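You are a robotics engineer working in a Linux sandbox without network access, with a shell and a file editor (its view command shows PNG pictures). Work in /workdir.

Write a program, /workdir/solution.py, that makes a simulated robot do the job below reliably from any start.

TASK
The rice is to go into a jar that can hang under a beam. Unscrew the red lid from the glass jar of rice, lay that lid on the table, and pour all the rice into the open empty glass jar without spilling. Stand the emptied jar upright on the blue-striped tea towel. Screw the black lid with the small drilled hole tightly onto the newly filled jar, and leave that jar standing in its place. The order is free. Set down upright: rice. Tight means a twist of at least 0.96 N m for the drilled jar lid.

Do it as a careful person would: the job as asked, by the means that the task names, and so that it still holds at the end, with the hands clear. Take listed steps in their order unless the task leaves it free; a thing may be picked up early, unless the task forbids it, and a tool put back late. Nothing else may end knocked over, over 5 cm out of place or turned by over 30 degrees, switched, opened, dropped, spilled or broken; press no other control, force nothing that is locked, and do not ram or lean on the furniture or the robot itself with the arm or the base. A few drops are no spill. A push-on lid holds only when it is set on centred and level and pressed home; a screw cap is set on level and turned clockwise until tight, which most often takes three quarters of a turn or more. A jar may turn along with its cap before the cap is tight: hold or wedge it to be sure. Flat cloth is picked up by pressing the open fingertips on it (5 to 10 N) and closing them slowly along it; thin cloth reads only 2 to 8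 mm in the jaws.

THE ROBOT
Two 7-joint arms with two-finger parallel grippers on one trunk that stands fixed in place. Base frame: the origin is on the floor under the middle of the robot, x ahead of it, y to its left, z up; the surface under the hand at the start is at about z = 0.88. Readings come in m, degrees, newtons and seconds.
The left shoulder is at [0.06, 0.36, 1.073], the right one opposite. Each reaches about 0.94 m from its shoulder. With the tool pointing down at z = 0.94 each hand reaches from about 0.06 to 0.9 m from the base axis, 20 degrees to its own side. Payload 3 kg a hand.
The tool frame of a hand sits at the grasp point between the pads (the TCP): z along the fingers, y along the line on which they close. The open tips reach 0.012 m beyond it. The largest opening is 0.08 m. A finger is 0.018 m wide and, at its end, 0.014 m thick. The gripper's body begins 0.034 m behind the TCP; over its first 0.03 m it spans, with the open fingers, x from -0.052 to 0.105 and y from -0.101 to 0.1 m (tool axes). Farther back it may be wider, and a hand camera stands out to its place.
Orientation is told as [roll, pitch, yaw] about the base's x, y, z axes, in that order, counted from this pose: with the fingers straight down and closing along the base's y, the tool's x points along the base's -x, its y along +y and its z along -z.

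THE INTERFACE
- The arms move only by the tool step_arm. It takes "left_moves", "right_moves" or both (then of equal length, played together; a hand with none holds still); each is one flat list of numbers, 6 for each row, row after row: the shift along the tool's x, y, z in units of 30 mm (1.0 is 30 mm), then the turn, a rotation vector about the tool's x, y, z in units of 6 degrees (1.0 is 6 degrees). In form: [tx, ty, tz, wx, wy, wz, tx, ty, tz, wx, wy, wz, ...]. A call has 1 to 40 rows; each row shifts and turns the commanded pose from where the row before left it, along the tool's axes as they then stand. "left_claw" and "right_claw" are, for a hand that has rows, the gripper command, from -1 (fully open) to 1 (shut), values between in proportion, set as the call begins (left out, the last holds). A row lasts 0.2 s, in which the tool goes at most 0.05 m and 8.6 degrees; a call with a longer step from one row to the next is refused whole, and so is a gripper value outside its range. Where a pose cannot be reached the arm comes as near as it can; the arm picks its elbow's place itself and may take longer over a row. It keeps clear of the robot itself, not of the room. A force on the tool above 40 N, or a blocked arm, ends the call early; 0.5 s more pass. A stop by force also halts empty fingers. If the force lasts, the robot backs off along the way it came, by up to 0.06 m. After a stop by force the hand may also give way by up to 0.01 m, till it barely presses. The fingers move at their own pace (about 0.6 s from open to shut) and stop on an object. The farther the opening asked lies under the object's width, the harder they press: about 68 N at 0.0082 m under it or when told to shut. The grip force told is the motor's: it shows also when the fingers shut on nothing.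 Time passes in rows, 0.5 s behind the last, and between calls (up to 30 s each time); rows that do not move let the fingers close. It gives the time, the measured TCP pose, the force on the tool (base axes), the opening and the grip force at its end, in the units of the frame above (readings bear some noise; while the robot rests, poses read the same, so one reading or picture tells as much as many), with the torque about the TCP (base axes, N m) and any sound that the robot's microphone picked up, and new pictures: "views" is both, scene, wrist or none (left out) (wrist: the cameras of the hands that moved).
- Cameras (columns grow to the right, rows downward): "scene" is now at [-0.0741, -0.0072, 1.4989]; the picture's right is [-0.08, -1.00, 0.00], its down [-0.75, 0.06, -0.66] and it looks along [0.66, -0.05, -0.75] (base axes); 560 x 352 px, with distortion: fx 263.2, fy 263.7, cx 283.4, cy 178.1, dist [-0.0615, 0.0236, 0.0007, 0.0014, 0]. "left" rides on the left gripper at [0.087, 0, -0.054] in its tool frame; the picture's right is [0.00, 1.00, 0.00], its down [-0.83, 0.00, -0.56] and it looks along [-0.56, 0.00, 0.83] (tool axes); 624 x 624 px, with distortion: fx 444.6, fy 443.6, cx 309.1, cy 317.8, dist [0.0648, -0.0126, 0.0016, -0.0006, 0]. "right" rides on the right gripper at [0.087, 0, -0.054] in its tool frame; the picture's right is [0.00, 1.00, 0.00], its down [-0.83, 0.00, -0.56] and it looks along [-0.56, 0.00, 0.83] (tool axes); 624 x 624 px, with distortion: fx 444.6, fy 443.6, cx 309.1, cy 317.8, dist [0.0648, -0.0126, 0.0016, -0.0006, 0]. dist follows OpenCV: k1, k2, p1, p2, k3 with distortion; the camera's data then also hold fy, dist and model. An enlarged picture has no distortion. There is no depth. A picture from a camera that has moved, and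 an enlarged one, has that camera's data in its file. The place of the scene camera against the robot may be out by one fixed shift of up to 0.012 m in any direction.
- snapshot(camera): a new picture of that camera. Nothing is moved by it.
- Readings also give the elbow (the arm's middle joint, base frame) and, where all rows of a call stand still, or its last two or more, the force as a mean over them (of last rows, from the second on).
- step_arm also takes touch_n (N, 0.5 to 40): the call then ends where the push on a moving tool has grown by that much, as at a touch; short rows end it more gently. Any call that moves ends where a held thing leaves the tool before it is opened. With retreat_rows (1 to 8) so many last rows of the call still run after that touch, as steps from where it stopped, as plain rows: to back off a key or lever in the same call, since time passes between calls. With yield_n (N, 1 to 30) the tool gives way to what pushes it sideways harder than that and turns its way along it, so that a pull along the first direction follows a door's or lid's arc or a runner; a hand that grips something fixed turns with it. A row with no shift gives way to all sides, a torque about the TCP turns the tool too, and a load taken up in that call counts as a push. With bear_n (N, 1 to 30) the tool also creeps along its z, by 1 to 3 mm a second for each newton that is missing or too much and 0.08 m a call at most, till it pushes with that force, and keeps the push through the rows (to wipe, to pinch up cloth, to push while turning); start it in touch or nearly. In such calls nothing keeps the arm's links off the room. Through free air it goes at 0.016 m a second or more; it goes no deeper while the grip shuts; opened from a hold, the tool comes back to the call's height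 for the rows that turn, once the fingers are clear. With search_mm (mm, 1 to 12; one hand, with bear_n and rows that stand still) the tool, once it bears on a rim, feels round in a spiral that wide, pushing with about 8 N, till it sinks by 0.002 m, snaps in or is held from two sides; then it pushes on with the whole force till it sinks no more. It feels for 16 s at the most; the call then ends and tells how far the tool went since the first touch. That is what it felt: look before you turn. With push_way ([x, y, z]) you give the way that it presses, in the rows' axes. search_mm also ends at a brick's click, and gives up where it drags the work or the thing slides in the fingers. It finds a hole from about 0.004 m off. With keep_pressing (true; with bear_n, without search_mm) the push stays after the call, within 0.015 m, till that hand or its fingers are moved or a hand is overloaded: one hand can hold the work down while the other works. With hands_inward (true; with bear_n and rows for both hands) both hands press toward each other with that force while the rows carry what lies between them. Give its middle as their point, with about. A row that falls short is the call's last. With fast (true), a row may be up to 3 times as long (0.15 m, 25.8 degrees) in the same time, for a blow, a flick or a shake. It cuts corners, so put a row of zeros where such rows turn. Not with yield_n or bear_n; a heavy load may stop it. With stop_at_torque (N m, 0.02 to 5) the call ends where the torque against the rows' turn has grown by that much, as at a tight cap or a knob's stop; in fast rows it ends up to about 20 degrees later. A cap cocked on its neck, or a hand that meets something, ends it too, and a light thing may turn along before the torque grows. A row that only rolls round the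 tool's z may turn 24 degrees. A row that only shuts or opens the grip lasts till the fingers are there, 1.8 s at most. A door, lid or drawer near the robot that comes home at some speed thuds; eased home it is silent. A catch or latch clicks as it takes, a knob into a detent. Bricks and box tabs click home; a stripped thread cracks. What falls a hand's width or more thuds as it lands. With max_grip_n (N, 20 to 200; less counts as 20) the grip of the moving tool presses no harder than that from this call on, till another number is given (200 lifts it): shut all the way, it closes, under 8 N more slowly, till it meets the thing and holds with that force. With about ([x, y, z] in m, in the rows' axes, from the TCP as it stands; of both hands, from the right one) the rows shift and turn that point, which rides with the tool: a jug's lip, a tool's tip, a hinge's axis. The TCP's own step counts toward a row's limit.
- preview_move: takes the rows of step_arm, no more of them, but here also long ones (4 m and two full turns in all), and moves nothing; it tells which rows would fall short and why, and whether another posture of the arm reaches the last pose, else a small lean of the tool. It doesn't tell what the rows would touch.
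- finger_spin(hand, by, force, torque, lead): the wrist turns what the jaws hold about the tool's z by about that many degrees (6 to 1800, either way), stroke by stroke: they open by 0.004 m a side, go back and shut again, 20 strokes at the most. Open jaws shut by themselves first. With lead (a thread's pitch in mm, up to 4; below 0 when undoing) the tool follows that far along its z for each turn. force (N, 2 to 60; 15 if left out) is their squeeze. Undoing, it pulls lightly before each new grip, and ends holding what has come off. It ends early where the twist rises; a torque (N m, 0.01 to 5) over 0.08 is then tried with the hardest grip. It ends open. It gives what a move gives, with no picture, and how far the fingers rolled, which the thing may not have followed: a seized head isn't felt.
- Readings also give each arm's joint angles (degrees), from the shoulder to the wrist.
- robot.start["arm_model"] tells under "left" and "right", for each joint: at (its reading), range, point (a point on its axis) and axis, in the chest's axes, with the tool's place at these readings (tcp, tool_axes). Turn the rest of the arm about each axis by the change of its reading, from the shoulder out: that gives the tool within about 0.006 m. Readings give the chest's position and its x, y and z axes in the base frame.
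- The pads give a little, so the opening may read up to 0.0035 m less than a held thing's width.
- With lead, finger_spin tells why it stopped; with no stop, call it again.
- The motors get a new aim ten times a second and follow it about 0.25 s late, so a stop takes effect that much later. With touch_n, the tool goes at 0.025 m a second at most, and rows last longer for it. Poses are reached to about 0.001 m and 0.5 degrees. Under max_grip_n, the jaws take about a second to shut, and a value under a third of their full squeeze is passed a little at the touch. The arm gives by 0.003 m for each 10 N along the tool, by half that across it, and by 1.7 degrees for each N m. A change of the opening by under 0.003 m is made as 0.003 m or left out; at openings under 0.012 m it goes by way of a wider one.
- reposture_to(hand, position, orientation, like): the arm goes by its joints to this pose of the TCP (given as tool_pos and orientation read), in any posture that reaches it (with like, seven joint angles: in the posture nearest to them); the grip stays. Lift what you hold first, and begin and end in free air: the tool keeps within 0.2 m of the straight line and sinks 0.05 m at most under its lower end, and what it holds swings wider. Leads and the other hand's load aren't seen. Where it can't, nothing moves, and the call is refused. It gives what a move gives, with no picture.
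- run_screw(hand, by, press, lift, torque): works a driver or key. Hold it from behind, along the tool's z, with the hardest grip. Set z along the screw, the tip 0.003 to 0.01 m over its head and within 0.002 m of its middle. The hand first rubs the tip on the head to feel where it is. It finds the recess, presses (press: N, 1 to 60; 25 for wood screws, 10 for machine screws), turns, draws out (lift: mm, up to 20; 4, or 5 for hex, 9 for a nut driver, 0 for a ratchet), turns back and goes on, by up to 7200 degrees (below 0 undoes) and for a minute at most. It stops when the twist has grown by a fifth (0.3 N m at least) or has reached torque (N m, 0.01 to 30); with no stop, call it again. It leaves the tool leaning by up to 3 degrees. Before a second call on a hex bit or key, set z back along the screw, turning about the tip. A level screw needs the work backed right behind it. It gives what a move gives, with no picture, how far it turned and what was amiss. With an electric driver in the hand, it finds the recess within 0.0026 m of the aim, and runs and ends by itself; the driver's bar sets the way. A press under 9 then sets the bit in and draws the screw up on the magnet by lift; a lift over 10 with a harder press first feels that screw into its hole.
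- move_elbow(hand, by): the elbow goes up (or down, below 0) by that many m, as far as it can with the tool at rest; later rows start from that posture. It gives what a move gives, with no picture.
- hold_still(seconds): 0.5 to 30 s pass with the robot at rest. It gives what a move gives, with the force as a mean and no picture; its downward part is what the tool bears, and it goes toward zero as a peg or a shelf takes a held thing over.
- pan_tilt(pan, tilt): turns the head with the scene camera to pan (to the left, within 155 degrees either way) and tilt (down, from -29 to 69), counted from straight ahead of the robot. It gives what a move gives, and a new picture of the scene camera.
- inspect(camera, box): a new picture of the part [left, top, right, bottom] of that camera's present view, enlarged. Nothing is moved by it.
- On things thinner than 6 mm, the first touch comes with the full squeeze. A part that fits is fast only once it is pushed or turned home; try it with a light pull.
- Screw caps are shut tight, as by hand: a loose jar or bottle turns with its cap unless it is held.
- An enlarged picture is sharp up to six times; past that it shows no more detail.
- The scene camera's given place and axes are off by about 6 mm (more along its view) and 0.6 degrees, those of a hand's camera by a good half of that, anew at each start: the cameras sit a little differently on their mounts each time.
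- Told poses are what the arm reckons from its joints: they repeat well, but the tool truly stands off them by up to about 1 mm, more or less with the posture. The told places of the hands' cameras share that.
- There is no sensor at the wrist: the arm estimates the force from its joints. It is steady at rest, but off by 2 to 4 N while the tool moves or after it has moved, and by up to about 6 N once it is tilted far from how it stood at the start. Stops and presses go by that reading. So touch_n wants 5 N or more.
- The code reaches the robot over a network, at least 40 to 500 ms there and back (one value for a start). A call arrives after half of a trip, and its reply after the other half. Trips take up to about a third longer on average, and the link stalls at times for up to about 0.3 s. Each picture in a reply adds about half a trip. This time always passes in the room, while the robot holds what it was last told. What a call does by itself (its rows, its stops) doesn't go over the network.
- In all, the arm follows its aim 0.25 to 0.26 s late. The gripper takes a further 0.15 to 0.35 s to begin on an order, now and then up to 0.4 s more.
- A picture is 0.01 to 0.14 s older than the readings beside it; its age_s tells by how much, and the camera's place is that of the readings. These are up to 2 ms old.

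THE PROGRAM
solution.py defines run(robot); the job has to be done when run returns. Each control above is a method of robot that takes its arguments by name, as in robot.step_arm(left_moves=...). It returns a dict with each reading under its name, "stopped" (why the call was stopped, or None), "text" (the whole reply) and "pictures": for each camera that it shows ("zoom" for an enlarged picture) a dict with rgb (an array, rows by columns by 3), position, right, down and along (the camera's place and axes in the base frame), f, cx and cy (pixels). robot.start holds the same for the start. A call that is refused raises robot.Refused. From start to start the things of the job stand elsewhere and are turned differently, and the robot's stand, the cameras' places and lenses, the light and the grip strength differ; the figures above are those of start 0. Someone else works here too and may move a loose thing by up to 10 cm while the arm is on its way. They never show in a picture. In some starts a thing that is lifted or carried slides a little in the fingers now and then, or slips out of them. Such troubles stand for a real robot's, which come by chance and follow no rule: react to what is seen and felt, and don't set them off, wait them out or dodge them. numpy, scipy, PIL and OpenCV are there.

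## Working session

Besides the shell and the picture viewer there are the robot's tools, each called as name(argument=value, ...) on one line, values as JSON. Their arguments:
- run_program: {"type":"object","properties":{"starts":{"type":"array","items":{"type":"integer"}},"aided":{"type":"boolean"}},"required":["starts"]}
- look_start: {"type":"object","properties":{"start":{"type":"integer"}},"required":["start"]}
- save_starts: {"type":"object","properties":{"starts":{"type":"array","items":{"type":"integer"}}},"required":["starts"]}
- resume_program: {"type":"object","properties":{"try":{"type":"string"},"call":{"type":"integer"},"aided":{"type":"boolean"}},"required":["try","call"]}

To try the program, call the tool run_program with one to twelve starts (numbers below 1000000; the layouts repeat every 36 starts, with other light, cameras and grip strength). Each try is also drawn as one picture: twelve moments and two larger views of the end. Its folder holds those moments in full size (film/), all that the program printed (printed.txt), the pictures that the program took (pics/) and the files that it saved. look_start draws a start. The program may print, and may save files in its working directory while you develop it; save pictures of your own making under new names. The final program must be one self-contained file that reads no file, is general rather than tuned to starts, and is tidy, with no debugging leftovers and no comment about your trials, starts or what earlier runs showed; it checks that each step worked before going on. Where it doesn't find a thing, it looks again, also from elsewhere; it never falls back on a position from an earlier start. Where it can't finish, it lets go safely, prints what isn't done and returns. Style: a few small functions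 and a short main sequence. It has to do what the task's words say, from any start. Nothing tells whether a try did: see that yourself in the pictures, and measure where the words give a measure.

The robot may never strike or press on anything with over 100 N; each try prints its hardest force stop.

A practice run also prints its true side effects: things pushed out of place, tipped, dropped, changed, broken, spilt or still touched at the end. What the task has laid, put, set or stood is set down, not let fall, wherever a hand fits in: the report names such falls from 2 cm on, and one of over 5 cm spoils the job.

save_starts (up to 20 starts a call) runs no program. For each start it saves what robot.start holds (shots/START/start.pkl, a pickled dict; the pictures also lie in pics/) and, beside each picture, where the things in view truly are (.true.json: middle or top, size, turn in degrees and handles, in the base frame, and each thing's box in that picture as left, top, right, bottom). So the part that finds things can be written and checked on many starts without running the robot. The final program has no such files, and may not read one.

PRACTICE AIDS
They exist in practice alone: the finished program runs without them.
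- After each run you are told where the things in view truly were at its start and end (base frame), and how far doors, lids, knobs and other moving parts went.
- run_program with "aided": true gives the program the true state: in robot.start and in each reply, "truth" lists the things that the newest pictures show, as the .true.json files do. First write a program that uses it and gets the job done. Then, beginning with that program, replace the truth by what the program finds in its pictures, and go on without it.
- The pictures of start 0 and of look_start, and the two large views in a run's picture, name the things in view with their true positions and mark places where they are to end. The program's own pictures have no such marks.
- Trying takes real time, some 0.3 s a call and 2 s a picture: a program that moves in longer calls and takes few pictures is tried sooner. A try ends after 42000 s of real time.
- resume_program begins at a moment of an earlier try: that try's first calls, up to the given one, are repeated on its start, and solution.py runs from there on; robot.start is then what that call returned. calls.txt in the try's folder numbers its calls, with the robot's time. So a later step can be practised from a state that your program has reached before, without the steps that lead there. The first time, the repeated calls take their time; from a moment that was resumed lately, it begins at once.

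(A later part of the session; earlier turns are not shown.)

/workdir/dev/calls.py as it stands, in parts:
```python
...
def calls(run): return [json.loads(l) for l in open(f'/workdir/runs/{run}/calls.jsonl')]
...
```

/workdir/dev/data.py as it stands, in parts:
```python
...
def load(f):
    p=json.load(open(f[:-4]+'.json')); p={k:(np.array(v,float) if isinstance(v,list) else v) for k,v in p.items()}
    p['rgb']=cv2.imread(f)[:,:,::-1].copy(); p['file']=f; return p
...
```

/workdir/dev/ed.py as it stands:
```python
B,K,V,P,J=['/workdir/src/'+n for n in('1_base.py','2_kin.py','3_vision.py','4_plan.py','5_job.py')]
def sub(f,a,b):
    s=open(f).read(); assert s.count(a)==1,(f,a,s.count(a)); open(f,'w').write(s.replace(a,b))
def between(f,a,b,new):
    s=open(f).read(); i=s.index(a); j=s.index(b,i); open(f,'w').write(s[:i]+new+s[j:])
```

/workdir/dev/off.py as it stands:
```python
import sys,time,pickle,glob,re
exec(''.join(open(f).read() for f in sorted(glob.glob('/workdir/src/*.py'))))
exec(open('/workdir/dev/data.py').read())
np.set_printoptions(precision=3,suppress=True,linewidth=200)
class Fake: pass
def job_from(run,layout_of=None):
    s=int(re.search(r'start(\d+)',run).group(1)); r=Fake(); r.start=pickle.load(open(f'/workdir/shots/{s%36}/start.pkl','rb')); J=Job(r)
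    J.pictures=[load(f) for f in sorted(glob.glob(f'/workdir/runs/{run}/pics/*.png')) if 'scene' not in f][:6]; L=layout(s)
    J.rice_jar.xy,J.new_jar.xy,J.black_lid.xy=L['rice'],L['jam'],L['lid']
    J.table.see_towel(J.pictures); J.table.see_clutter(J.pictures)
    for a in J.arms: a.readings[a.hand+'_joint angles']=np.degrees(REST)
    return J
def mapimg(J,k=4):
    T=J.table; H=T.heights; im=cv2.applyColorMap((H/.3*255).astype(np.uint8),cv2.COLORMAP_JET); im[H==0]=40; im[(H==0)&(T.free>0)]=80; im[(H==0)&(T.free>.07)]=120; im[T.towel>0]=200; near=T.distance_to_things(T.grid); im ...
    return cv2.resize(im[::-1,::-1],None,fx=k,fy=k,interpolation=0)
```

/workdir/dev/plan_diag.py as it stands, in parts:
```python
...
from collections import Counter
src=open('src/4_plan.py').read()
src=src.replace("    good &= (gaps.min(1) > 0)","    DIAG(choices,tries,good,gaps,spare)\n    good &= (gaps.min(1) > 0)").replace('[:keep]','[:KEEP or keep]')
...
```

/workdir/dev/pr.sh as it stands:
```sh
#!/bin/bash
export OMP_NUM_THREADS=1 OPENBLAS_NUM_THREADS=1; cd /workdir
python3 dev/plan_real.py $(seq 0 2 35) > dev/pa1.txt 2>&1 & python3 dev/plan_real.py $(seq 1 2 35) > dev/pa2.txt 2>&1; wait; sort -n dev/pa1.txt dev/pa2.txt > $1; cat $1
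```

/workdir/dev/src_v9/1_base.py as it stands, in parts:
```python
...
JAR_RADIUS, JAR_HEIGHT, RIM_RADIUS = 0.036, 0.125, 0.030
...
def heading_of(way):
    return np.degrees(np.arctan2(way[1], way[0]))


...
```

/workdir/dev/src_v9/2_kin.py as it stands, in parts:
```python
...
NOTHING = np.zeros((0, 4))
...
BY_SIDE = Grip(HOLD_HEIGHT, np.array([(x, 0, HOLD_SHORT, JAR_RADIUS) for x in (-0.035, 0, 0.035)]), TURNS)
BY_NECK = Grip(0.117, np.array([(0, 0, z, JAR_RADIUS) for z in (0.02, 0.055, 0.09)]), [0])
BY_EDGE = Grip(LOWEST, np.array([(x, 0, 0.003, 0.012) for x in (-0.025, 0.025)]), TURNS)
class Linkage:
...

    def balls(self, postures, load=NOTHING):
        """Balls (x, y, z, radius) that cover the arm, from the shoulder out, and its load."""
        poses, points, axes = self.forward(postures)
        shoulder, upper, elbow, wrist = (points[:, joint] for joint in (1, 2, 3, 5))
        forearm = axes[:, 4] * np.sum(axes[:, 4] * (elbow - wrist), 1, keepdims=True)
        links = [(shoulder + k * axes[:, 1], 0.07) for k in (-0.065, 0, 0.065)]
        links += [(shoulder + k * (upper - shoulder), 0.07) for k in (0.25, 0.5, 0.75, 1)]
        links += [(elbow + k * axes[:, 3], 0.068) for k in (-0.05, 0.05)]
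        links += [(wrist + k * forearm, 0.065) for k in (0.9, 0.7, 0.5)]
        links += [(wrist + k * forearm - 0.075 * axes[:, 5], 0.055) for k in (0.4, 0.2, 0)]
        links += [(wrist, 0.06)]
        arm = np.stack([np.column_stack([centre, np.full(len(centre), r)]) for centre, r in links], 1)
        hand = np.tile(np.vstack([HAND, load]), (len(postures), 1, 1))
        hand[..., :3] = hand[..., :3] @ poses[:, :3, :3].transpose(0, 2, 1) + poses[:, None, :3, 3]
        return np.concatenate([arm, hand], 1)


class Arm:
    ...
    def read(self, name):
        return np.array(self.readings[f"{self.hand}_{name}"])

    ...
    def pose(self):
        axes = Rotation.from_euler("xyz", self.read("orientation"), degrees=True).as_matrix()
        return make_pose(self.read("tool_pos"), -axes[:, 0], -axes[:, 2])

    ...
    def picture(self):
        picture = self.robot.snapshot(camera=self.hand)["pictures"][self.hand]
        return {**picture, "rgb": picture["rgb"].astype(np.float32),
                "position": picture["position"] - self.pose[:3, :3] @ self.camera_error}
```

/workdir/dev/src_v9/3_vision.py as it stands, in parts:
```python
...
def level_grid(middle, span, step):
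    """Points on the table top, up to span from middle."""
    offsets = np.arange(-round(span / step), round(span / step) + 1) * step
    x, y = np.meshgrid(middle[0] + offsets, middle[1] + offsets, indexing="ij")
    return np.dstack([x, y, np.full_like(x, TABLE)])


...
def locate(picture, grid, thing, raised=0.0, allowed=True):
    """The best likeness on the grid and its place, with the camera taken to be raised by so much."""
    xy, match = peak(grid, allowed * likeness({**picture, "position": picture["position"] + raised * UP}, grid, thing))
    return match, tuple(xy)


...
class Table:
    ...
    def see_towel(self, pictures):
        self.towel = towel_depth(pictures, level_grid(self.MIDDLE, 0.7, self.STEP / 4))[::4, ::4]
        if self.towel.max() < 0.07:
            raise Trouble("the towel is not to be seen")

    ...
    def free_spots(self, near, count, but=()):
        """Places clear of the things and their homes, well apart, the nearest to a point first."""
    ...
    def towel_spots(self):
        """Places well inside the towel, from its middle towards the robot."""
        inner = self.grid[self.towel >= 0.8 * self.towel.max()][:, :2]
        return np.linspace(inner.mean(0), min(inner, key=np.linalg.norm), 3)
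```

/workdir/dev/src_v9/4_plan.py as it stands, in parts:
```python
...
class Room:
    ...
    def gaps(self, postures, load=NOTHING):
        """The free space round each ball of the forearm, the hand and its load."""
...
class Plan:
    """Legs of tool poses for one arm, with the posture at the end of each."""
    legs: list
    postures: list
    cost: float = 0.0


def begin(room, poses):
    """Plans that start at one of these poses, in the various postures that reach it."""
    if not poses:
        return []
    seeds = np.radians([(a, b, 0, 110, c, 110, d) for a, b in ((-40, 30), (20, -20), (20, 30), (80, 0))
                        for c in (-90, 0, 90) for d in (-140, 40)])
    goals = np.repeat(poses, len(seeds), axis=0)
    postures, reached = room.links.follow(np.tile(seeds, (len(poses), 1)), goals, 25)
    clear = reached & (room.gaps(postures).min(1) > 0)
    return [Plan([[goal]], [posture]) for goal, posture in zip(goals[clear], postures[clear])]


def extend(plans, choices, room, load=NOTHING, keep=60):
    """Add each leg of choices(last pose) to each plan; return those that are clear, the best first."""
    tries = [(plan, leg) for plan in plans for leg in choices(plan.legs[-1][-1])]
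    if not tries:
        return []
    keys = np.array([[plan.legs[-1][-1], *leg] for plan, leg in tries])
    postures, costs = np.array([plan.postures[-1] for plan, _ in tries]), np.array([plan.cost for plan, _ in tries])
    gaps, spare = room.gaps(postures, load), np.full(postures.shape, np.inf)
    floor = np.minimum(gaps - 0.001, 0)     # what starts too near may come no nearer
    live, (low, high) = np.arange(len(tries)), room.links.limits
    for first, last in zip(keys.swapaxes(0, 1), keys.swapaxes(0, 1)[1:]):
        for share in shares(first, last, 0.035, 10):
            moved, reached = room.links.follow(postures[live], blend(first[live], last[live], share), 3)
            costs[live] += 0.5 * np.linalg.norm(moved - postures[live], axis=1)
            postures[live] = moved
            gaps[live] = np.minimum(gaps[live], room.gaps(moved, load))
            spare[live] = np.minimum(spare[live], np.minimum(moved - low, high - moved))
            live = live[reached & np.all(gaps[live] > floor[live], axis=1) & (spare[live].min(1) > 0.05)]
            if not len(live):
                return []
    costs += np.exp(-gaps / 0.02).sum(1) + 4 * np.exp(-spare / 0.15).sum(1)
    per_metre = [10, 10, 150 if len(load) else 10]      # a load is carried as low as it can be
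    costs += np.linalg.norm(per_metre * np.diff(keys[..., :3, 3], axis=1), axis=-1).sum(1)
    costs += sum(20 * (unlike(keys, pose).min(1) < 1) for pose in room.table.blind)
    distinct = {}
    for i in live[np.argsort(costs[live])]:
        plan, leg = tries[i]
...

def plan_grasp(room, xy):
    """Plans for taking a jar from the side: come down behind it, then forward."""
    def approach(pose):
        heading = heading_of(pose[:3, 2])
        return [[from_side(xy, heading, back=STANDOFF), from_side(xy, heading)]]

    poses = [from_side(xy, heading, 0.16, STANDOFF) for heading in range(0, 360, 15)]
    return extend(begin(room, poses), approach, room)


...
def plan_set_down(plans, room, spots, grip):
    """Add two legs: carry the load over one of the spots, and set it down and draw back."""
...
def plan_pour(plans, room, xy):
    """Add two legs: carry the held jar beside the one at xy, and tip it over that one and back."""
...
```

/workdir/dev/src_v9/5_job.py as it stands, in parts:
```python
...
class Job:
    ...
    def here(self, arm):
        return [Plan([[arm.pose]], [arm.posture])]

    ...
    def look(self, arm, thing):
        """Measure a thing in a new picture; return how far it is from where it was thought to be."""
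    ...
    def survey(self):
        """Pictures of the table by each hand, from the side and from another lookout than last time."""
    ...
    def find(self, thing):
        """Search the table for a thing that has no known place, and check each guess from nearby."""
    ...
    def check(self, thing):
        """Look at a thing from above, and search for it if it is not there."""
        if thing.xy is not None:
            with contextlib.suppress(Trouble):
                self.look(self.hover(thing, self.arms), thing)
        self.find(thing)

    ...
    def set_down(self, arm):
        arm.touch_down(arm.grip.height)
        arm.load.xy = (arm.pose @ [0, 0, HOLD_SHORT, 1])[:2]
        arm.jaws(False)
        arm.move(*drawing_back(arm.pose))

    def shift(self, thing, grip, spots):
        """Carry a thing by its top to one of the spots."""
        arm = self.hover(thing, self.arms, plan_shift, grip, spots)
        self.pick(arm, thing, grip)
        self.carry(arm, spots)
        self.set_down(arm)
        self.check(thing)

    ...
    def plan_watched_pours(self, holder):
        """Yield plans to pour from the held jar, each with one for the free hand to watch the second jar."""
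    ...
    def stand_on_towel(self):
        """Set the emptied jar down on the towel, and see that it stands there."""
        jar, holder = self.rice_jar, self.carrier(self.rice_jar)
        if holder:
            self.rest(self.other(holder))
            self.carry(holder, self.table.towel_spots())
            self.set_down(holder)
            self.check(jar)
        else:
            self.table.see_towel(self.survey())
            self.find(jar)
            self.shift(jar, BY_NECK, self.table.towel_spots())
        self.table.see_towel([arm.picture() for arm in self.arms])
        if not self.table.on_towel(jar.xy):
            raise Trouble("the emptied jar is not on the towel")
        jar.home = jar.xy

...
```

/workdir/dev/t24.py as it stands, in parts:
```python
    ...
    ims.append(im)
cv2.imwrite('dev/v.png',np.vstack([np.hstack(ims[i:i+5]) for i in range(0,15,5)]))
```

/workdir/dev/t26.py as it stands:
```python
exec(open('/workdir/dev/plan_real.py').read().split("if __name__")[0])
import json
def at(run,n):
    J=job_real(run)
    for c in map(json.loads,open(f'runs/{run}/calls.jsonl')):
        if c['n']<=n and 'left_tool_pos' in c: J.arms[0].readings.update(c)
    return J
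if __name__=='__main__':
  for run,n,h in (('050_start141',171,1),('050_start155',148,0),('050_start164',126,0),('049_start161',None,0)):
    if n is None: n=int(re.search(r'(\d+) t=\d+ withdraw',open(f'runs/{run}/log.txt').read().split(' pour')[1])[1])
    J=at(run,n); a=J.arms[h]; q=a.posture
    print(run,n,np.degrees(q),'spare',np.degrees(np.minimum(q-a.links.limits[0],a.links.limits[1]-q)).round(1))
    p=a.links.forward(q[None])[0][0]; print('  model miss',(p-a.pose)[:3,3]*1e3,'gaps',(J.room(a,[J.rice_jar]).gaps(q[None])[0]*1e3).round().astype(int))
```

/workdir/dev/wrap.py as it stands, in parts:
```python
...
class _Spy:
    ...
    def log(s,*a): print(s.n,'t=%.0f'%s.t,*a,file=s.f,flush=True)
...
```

```bash
cd /workdir && grep -E "plan_hold rice|look .* red lid|look .* second jar" runs/050_start164/log.txt runs/049_start161/log.txt runs/050_start155/log.txt | sed 's/np.float64//g' | cut -c1-170 | grep -v "t=2[5-9][0-9] *plan\|t=[3-9]" ; cat > dev/t27.py <<'E'
exec(open('/workdir/dev/t26.py').read().split("if __name__")[0])
for run,n in (('050_start164',126),('049_start161',124)):
    J=at(run,n); a=J.arms[0]; log=open(f'runs/{run}/log.txt').read()
    J.red_lid.xy=np.array(re.search(r'look \w+ red lid \[(.*?)\]',log)[1].split(),float); J.rice_jar.top=JAR_HEIGHT
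    room=J.room(a,[J.rice_jar]); pours=plan_pour(J.here(a),room,J.new_jar.xy); full=plan_set_down(pours,room,J.table.towel_spots(),BY_SIDE)
    print(run,'other',np.degrees(J.arms[1].posture),'pours',len(pours),'full',len(full),'watched',len(list(itertools.islice(J.plan_watched_pours(a),3))))
    print([(round(heading_of(p.legs[1][-1][:3,2])),p.legs[1][-1][:2,3].round(2).tolist(),round(p.cost)) for p in pours[:8]])
    print([(round(heading_of(p.legs[1][-1][:3,2])),p.legs[1][-1][:2,3].round(2).tolist(),round(p.cost)) for p in full[:8]])
    J.red_lid.xy=None; room=J.room(a,[J.rice_jar]); pours=plan_pour(J.here(a),room,J.new_jar.xy); print('  without red lid',len(pours),len(plan_set_down(pours,room,J.table.towel_spots(),BY_SIDE)))
E
python3 dev/t27.py
```

```text
runs/050_start164/log.txt:83 t=151   look left second jar [ 0.4953 -0.0155] shift 1.6 match 0.66 err [1.3 0.5] tool [0.5 1.3]
runs/050_start164/log.txt:83 t=151   plan_hold rice jar [ 0.4635 -0.3453] 5 [('left', -30, (64.2)), ('left', -30, (64.5))] 4s
runs/050_start164/log.txt:122 t=235   look right red lid [ 0.3804 -0.5008] shift 0.7 match 0.74 err [-0.6  0.2] tool [-0.4  0.5]
runs/049_start161/log.txt:79 t=122   look right second jar [0.34   0.0252] shift 5.2 match 0.67 err [-0.  -0.8] tool [0.7 0.4]
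runs/049_start161/log.txt:79 t=122   plan_hold rice jar [ 0.4005 -0.3677] 12 [('left', -90, (52.3)), ('left', -90, (52.5))] 3s
runs/049_start161/log.txt:120 t=200   look right red lid [ 0.3801 -0.4994] shift 0.5 match 0.71 err [0.1 0.6] tool [-0.5 -0.3]
runs/049_start161/log.txt:131 t=222   plan_hold rice jar [ 0.42 -0.1 ] 0 [] 0s
runs/049_start161/log.txt:131 t=222   plan_hold rice jar [ 0.41 -0.16] 12 [('left', -15, (61.7)), ('left', -15, (62.4))] 2s
runs/049_start161/log.txt:131 t=222   plan_hold rice jar [ 0.36 -0.11] 19 [('right', 90, (56.1)), ('right', 90, (56.3))] 4s
runs/049_start161/log.txt:131 t=222   plan_hold rice jar [ 0.46 -0.05] 12 [('left', -120, (40.7)), ('left', -120, (40.7))] 4s
runs/049_start161/log.txt:131 t=222   plan_hold rice jar [ 0.32 -0.16] 16 [('left', -15, (61.1)), ('left', -15, (61.6))] 3s
runs/049_start161/log.txt:131 t=222   plan_hold rice jar [ 0.3 -0.1] 12 [('left', 0, (64.4)), ('left', 0, (64.5))] 2s
runs/049_start161/log.txt:131 t=222   plan_hold rice jar [0.47 0.01] 12 [('left', -120, (40.7)), ('left', -120, (40.7))] 4s
runs/049_start161/log.txt:131 t=222   plan_hold rice jar [ 0.52 -0.03] 12 [('left', -120, (40.8)), ('left', -105, (40.8))] 5s
runs/050_start155/log.txt:78 t=140   look right second jar [0.4175 0.0355] shift 0.5 match 0.63 err [ 1.5 -0.5] tool [ 1.2 -1.1]
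runs/050_start155/log.txt:78 t=140   plan_hold rice jar [ 0.4263 -0.3338] 12 [('left', -45, (103.4)), ('left', -45, (104.2))] 5s
runs/050_start155/log.txt:119 t=230   look right red lid [ 0.3511 -0.5296] shift 0.7 match 0.77 err [ 1.1 -1.6] tool [1.9 0.3]
runs/050_start155/log.txt:129 t=258   look right second jar [0.4175 0.0375] shift 2.0 match 0.66 err [1.5 1.5] tool [ 1.5 -1.5]Traceback (most recent call last):
  File "/workdir/dev/t27.py", line 1, in <module>
    exec(open('/workdir/dev/t26.py').read().split("if __name__")[0])
    ~~~~^^^^^^^^^^^^^^^^^^^^^^^^^^^^^^^^^^^^^^^^^^^^^^^^^^^^^^^^^^^^
  File "<string>", line 1
    exec(open('/workdir/dev/plan_real.py').read().split("
                                                        ^
SyntaxError: unterminated string literal (detected at line 1)
```

```bash
cd /workdir && sed -i "1s/.*/exec(open('\/workdir\/dev\/plan_real.py').read().rsplit('if __'+'name__',1)[0])/" dev/t26.py && sed -i "1s/.*/exec(open('\/workdir\/dev\/t26.py').read().rsplit('if __'+'name__',1)[0])/" dev/t27.py && python3 dev/t27.py
```

```text
050_start164 other [ -23.4  -12.    -1.3   92.    -0.3   99.9 -114.8] pours 1 full 4 watched 3
[(0, [0.49, 0.09], 35)]
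[(0, [0.49, 0.09], 52), (0, [0.49, 0.09], 55), (0, [0.49, 0.09], 55), (0, [0.49, 0.09], 55)]
  without red lid 1 4
049_start161 other [ -23.2  -12.    -1.5   91.9   -0.4  100.1 -114.7] pours 0 full 0 watched 0
[]
[]
  without red lid 0 0
```

```bash
cd /workdir && cat > dev/t28.py <<'E'
exec(open('/workdir/dev/t26.py').read().rsplit('if __'+'name__',1)[0])
src=open('src/4_plan.py').read(); src=src[src.index('def extend'):src.index('def plan_grasp')]
for run,n,kind in (('050_start164',126,'pour'),('049_start161',124,'pour'),('050_start155',148,'towel')):
  for sp,fl in ((.05,0),(.0,0),(.05,-.002),(.05,-.004),(.05,-.01)):
    exec(src.replace('> 0.05)','> %g)'%sp).replace('gaps - 0.001, 0)','gaps - 0.001, %g)'%fl))
    J=at(run,n); a=J.arms[0]; log=open(f'runs/{run}/log.txt').read()
    get=lambda name:np.array(re.findall(r'\n(\d+) t=\d+ +look \w+ %s \[(.*?)\]'%name,log[:log.index('\n%d t='%n)+200])[-1][1].split(),float)
    J.red_lid.xy,J.new_jar.xy=get('red lid'),get('second jar'); J.rice_jar.top=JAR_HEIGHT
    room=J.room(a,[J.rice_jar]); pours=plan_pour(J.here(a),room,J.new_jar.xy) if kind=='pour' else J.here(a); full=plan_set_down(pours,room,J.table.towel_spots(),BY_SIDE)
    print(run,sp,fl,len(pours),len(full),full and round(full[0].cost))
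E
python3 dev/t28.py
```

```text
050_start164 0.05 0 1 4 52
050_start164 0.0 0 1 4 52
050_start164 0.05 -0.002 1 4 52
050_start164 0.05 -0.004 1 4 51
050_start164 0.05 -0.01 1 6 50
049_start161 0.05 0 0 0 []
049_start161 0.0 0 0 0 []
049_start161 0.05 -0.002 5 18 53
049_start161 0.05 -0.004 5 18 53
049_start161 0.05 -0.01 5 16 53
050_start155 0.05 0 1 0 []
050_start155 0.0 0 1 0 []
050_start155 0.05 -0.002 1 2 24
050_start155 0.05 -0.004 1 2 24
050_start155 0.05 -0.01 1 3 21
```

```bash
cd /workdir && python3 - <<'E'
exec(open('/workdir/dev/ed.py').read())
sub(P,'''    cost: float = 0.0

''','''    cost: float = 0.0
    reserve: float = 0.0    # added to the margins of a plan made in advance, as the arm will not be quite so

''')
sub(P,"return [Plan([[goal]], [posture]) for goal","return [Plan([[goal]], [posture], reserve=0.002) for goal")
sub(P,'''    gaps, spare = room.gaps(postures, load), np.full(postures.shape, np.inf)
    floor = np.minimum(gaps - 0.001, 0)     # what starts too near may come no nearer
    live, (low, high) = np.arange(len(tries)), room.links.limits
''','''    live, gaps = np.arange(len(tries)), room.gaps(postures, load)
    floor = np.minimum(gaps - 0.001, plans[0].reserve)      # what starts too near may come no nearer
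''')
sub(P,'''            spare[live] = np.minimum(spare[live], np.minimum(moved - low, high - moved))
            live = live[reached & np.all(gaps[live] > floor[live], axis=1) & (spare[live].min(1) > 0.05)]
''','''            live = live[reached & np.all(gaps[live] > floor[live], axis=1)]
''')
E
sed -n 1,100p src/4_plan.py
```

```text
# ---------------------------------------------------------------- planning

FOREARM, GRIPPER = 9, 16    # the first ball beyond the elbow, and the first beyond the wrist
MAST = np.array([(-0.15, 0, z, 0.1) for z in np.arange(1.0, 1.6, 0.1)])
ARM_BASES = np.array([(0.06, y, z, 0.095) for y in (-0.36, 0.36) for z in (0.87, 0.97, 1.07)])
ARM_MARGINS = np.r_[[0.025] * GRIPPER, [0] * len(HAND)]    # the robot keeps these to itself
TWISTING = [(0.002, STROKE), (0.002, -STROKE), (0.04, -STROKE)]


class Room:
    """All that one arm has to keep clear of: the table, what stands on it, and the other arm's balls."""

    def __init__(self, links, table, other, but=()):
        self.links, self.table, self.things = links, table, table.standing(but)
        self.robot = np.vstack([MAST, ARM_BASES, *(other + np.outer(ARM_MARGINS, [0, 0, 0, 1]))])

    def without(self, thing):
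        room = copy.copy(self)
        room.things = [other for other in self.things if other is not thing]
        return room

    def gaps(self, postures, load=NOTHING):
        """The free space round each ball of the forearm, the hand and its load."""
        balls = self.links.balls(postures, load)[:, FOREARM:]
        centres = balls[..., :3]
        gaps = centres[..., 2] - TABLE - 0.008
        gaps[:, GRIPPER - FOREARM:] += 0.02     # the fingers and their load go down to the table
        gaps = np.minimum(gaps, self.table.clutter_gap(centres))
        for thing in self.things:
            beside = np.linalg.norm(centres[..., :2] - thing.xy, axis=-1) - JAR_RADIUS
            gaps = np.minimum(gaps, np.maximum(beside, centres[..., 2] - TABLE - thing.top) - 0.005)
        apart = cdist(centres.reshape(-1, 3), self.robot[:, :3]) - self.robot[:, 3]
        gaps = np.minimum(gaps, apart.min(1).reshape(gaps.shape)) - balls[..., 3]
        for blocked in self.links.blocked:
            gaps[:, 0] = np.minimum(gaps[:, 0], 0.1 * (np.linalg.norm(postures - blocked, axis=1) - 0.25))
        return gaps

    def risk(self, postures):
        """How near things and how long a way through these postures is."""
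        if np.any((postures < self.links.limits[0]) | (postures > self.links.limits[1])):
            return np.inf
        length = np.linalg.norm(np.diff(postures, axis=0), axis=1).sum()
        return np.exp(-self.gaps(postures).min(0) / 0.02).sum() + 0.1 * length


@dataclass
class Plan:
    """Legs of tool poses for one arm, with the posture at the end of each."""
    legs: list
    postures: list
    cost: float = 0.0
    reserve: float = 0.0    # added to the margins of a plan made in advance, as the arm will not be quite so


def begin(room, poses):
    """Plans that start at one of these poses, in the various postures that reach it."""
    if not poses:
        return []
    seeds = np.radians([(a, b, 0, 110, c, 110, d) for a, b in ((-40, 30), (20, -20), (20, 30), (80, 0))
                        for c in (-90, 0, 90) for d in (-140, 40)])
    goals = np.repeat(poses, len(seeds), axis=0)
    postures, reached = room.links.follow(np.tile(seeds, (len(poses), 1)), goals, 25)
    clear = reached & (room.gaps(postures).min(1) > 0)
    return [Plan([[goal]], [posture], reserve=0.002) for goal, posture in zip(goals[clear], postures[clear])]


def extend(plans, choices, room, load=NOTHING, keep=60):
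    """Add each leg of choices(last pose) to each plan; return those that are clear, the best first."""
    tries = [(plan, leg) for plan in plans for leg in choices(plan.legs[-1][-1])]
    if not tries:
        return []
    keys = np.array([[plan.legs[-1][-1], *leg] for plan, leg in tries])
    postures, costs = np.array([plan.postures[-1] for plan, _ in tries]), np.array([plan.cost for plan, _ in tries])
    live, gaps = np.arange(len(tries)), room.gaps(postures, load)
    floor = np.minimum(gaps - 0.001, plans[0].reserve)      # what starts too near may come no nearer
    for first, last in zip(keys.swapaxes(0, 1), keys.swapaxes(0, 1)[1:]):
        for share in shares(first, last, 0.035, 10):
            moved, reached = room.links.follow(postures[live], blend(first[live], last[live], share), 3)
            costs[live] += 0.5 * np.linalg.norm(moved - postures[live], axis=1)
            postures[live] = moved
            gaps[live] = np.minimum(gaps[live], room.gaps(moved, load))
            live = live[reached & np.all(gaps[live] > floor[live], axis=1)]
            if not len(live):
                return []
    costs += np.exp(-gaps / 0.02).sum(1) + 4 * np.exp(-spare / 0.15).sum(1)
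    per_metre = [10, 10, 150 if len(load) else 10]      # a load is carried as low as it can be
    costs += np.linalg.norm(per_metre * np.diff(keys[..., :3, 3], axis=1), axis=-1).sum(1)
    costs += sum(20 * (unlike(keys, pose).min(1) < 1) for pose in room.table.blind)
    distinct = {}
    for i in live[np.argsort(costs[live])]:
        plan, leg = tries[i]
        longer = Plan(plan.legs + [leg], plan.postures + [postures[i]], costs[i])
        distinct.setdefault(tuple(np.round(postures[i] / 0.3)), longer)
    return list(distinct.values())[:keep]


def plan_grasp(room, xy):
    """Plans for taking a jar from the side: come down behind it, then forward."""
    def approach(pose):
        heading = heading_of(pose[:3, 2])
```

```bash
cd /workdir && python3 - <<'E'
exec(open('/workdir/dev/ed.py').read())
sub(P,"    reserve: float = 0.0    # added to the margins of a plan made in advance, as the arm will not be quite so\n",
      "    reserve: float = 0.0    # a plan made in advance keeps this much more clear\n")
sub(P,'''    live, gaps = np.arange(len(tries)), room.gaps(postures, load)
    floor = np.minimum(gaps - 0.001, plans[0].reserve)      # what starts too near may come no nearer
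''','''    live, gaps, spare = np.arange(len(tries)), room.gaps(postures, load), room.links.spare(postures)
    least_gaps = np.minimum(gaps - 0.001, plans[0].reserve)     # what starts too near may come no nearer
    least_spare = np.minimum(spare - 0.01, 0.05)
''')
sub(P,'''            live = live[reached & np.all(gaps[live] > floor[live], axis=1)]
''','''            spare[live] = np.minimum(spare[live], room.links.spare(moved))
            live = live[reached & (gaps > least_gaps)[live].all(1) & (spare > least_spare)[live].all(1)]
''')
sub(P,"plan.postures + [postures[i]], costs[i])","plan.postures + [postures[i]], costs[i], plan.reserve)")
sub(P,"        if np.any((postures < self.links.limits[0]) | (postures > self.links.limits[1])):\n","        if self.links.spare(postures).min() < 0:\n")
sub(P,"    clear = reached & (room.gaps(postures).min(1) > 0)\n","    clear = reached & (room.gaps(postures).min(1) > 0.002) & (room.links.spare(postures).min(1) > 0.06)\n")
sub(K,'''    def balls(self, postures, load=NOTHING):
''','''    def spare(self, postures):
        """How far each joint is from its nearer limit."""
        return np.minimum(postures - self.limits[0], self.limits[1] - postures)

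    def balls(self, postures, load=NOTHING):
''')
sub(J,'''            self.set_down(holder)
            self.check(jar)
        else:
            self.table.see_towel(self.survey())
            self.find(jar)
            self.shift(jar, BY_NECK, self.table.towel_spots())
        self.table.see_towel([arm.picture() for arm in self.arms])
''','''            self.set_down(holder)
            self.look(holder, jar)
        else:
            self.find(jar)
            self.shift(jar, BY_NECK, self.table.towel_spots())
        self.table.see_towel(self.survey())
''')
E
cat > dev/t29.py <<'E'
exec(open('/workdir/dev/t26.py').read().rsplit('if __'+'name__',1)[0])
J=at('050_start141',171); a=J.arms[1]; J.red_lid.xy=None
print(len(plan_set_down(J.here(a),J.room(a),J.table.free_spots(a.pose[:2,3],6),BY_EDGE)))
fs=sorted(glob.glob('runs/050_start151/pics/*_left.png')); C=[c for c in map(json.loads,open('runs/050_start151/calls.jsonl')) if c['name']=='snapshot']
f=[p for p in sorted(glob.glob('runs/050_start151/pics/*.png')) if '/000_' not in p][[c['n'] for c in C].index(157)]; print(f)
J.rice_jar.colour,J.rice_jar.top='glass',JAR_HEIGHT
print(locate(load(f),level_grid((.815,.26),.16,.0005),J.rice_jar)); import shutil; shutil.copy(f,'dev/v.png')
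E
python3 dev/t29.py; dev/pr.sh dev/pr3.txt > /dev/null; diff <(sed 's/ cost [0-9]*//; s/ [0-9]*s$//' dev/pr2.txt | cut -d' ' -f1,3-) <(sed 's/ cost [0-9]*//; s/ [0-9]*s$//' dev/pr3.txt | cut -d' ' -f1,3-)
```

```text
29
runs/050_start151/pics/191_left.png
(np.float32(0.6331376), (np.float64(0.818), np.float64(0.2595)))
Still running in the background as job /tmp/bash_jobs.1000/b0d4d3b08923 (pid 12997).
```

View /workdir/dev/v.png

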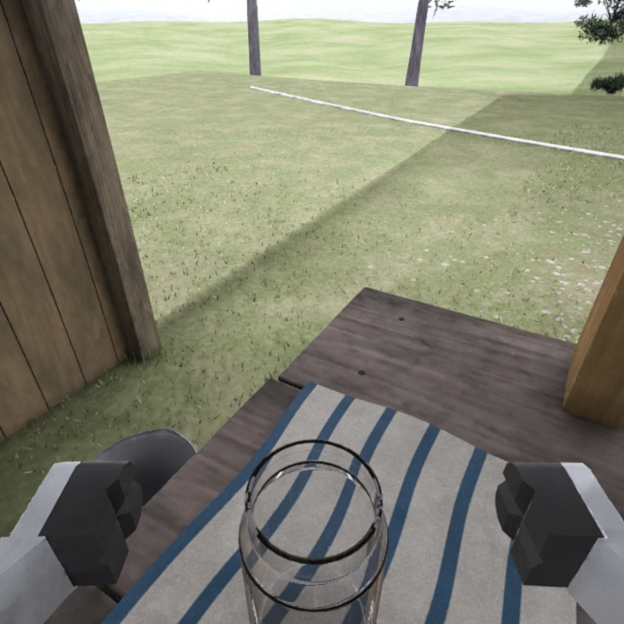

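```bash
cd /workdir; for i in $(seq 1 55); do [ -f /tmp/bash_jobs.1000/b0d4d3b08923/rc ] && break; sleep 10; done; cat /tmp/bash_jobs.1000/b0d4d3b08923/stdout; wc -l dev/pr3.txt
```

```text
29
runs/050_start151/pics/191_left.png
(np.float32(0.6331376), (np.float64(0.818), np.float64(0.2595)))
1c1
< 0  | l az -105 pour lift 0.04 towel lift 0.04
---
> 0  | l az  -90 pour lift 0.04 towel lift 0.04
6c6
< 5  | l az  -30 pour lift 0.04 towel lift 0.04
---
> 5  MOVE r [ 0.3  -0.16] lift 0.04 | l az  -30 pour lift 0.04 towel lift 0.04
8,9c8,9
< 7  | l az  -30 pour lift 0.04 towel lift 0.04
< 8  | l az  -30 pour lift 0.04 towel lift 0.04
---
> 7  | l az  -90 pour lift 0.15 towel lift 0.04
> 8  MOVE r [ 0.41 -0.04] lift 0.04 | l az    0 pour lift 0.04 towel lift 0.04
12c12
< 11  | l az  -45 pour lift 0.04 towel lift 0.15
---
> 11  MOVE r [ 0.53 -0.04] lift 0.04 | l az -120 pour lift 0.04 towel lift 0.04
18c18
< 17  | l az  -75 pour lift 0.09 towel lift 0.04
---
> 17  MOVE r [ 0.46 -0.05] lift 0.04 | l az -120 pour lift 0.04 towel lift 0.04
25c25
< 24  | l az -120 pour lift 0.04 towel lift 0.04
---
> 24  | l az -105 pour lift 0.04 towel lift 0.04
30c30
< 29  | l az  -15 pour lift 0.04 towel lift 0.15
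---
> 29  | l az  -15 pour lift 0.15 towel lift 0.15
36 dev/pr3.txt
```

```bash
cd /workdir; cat /tmp/bash_jobs.1000/b0d4d3b08923/stdout | tail -50; cat /tmp/bash_jobs.1000/b0d4d3b08923/stderr | tail; wc -l src/*.py; ls dev runs | head -120
```

```text
29
runs/050_start151/pics/191_left.png
(np.float32(0.6331376), (np.float64(0.818), np.float64(0.2595)))
1c1
< 0  | l az -105 pour lift 0.04 towel lift 0.04
---
> 0  | l az  -90 pour lift 0.04 towel lift 0.04
6c6
< 5  | l az  -30 pour lift 0.04 towel lift 0.04
---
> 5  MOVE r [ 0.3  -0.16] lift 0.04 | l az  -30 pour lift 0.04 towel lift 0.04
8,9c8,9
< 7  | l az  -30 pour lift 0.04 towel lift 0.04
< 8  | l az  -30 pour lift 0.04 towel lift 0.04
---
> 7  | l az  -90 pour lift 0.15 towel lift 0.04
> 8  MOVE r [ 0.41 -0.04] lift 0.04 | l az    0 pour lift 0.04 towel lift 0.04
12c12
< 11  | l az  -45 pour lift 0.04 towel lift 0.15
---
> 11  MOVE r [ 0.53 -0.04] lift 0.04 | l az -120 pour lift 0.04 towel lift 0.04
18c18
< 17  | l az  -75 pour lift 0.09 towel lift 0.04
---
> 17  MOVE r [ 0.46 -0.05] lift 0.04 | l az -120 pour lift 0.04 towel lift 0.04
25c25
< 24  | l az -120 pour lift 0.04 towel lift 0.04
---
> 24  | l az -105 pour lift 0.04 towel lift 0.04
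30c30
< 29  | l az  -15 pour lift 0.04 towel lift 0.15
---
> 29  | l az  -15 pour lift 0.15 towel lift 0.15
  179 src/1_base.py
  174 src/2_kin.py
  257 src/3_vision.py
  193 src/4_plan.py
  472 src/5_job.py
 1275 total
dev:
bottom.py
bottom2.py
bottom3.py
bottoms.pkl
build.sh
cal.py
calls.py
casts.py
data.py
ed.py
exp_flip.py
exp_room.py
exp_seat.py
exp_shake.py
flipplan.py
grain.py
inhand.py
inhand2.py
kin0.py
left.py
lib0.py
lidcol.py
m0.png
m12.png
m18.png
m24.png
m30.png
m6.png
maps0.pkl
maps1.pkl
mont.py
noturn.py
o1.txt
o2.txt
off.py
p1.txt
p2.txt
pa1.txt
pa2.txt
pa_new.txt
pa_old.txt
plan_all.py
plan_diag.py
plan_real.py
plan_test.py
post.py
pr.sh
pr1.txt
pr2.txt
pr3.txt
probe.pkl
probe.py
prof.py
rimview.py
ring_dims.py
samples.pkl
slides.py
src_v1
src_v2
src_v3
src_v4
src_v5
src_v6
src_v7
src_v8
src_v9
sum.py
t1.py
t10.py
t11.py
t12.py
t13.py
t14.py
t15.py
t16.py
t17.pkl
t17.py
t18.py
t19.py
t2.py
t20.py
t21.py
t22.py
t23.py
t24.py
t25.py
t26.py
t27.py
t28.py
t29.py
t3.py
t4.py
t5.py
t6.py
t65.py
t7.py
t8.py
t86.py
t9.py
t_nogate.py
t_pale.py
t_pale2.py
t_pale3.py
t_slip.py
tile.py
towel.py
v.png
vis_test.py
wrap.py

runs:
003_start0
004_start19
005_start19
006_start6
007_start23
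008_start23
009_start23
010_start23
```

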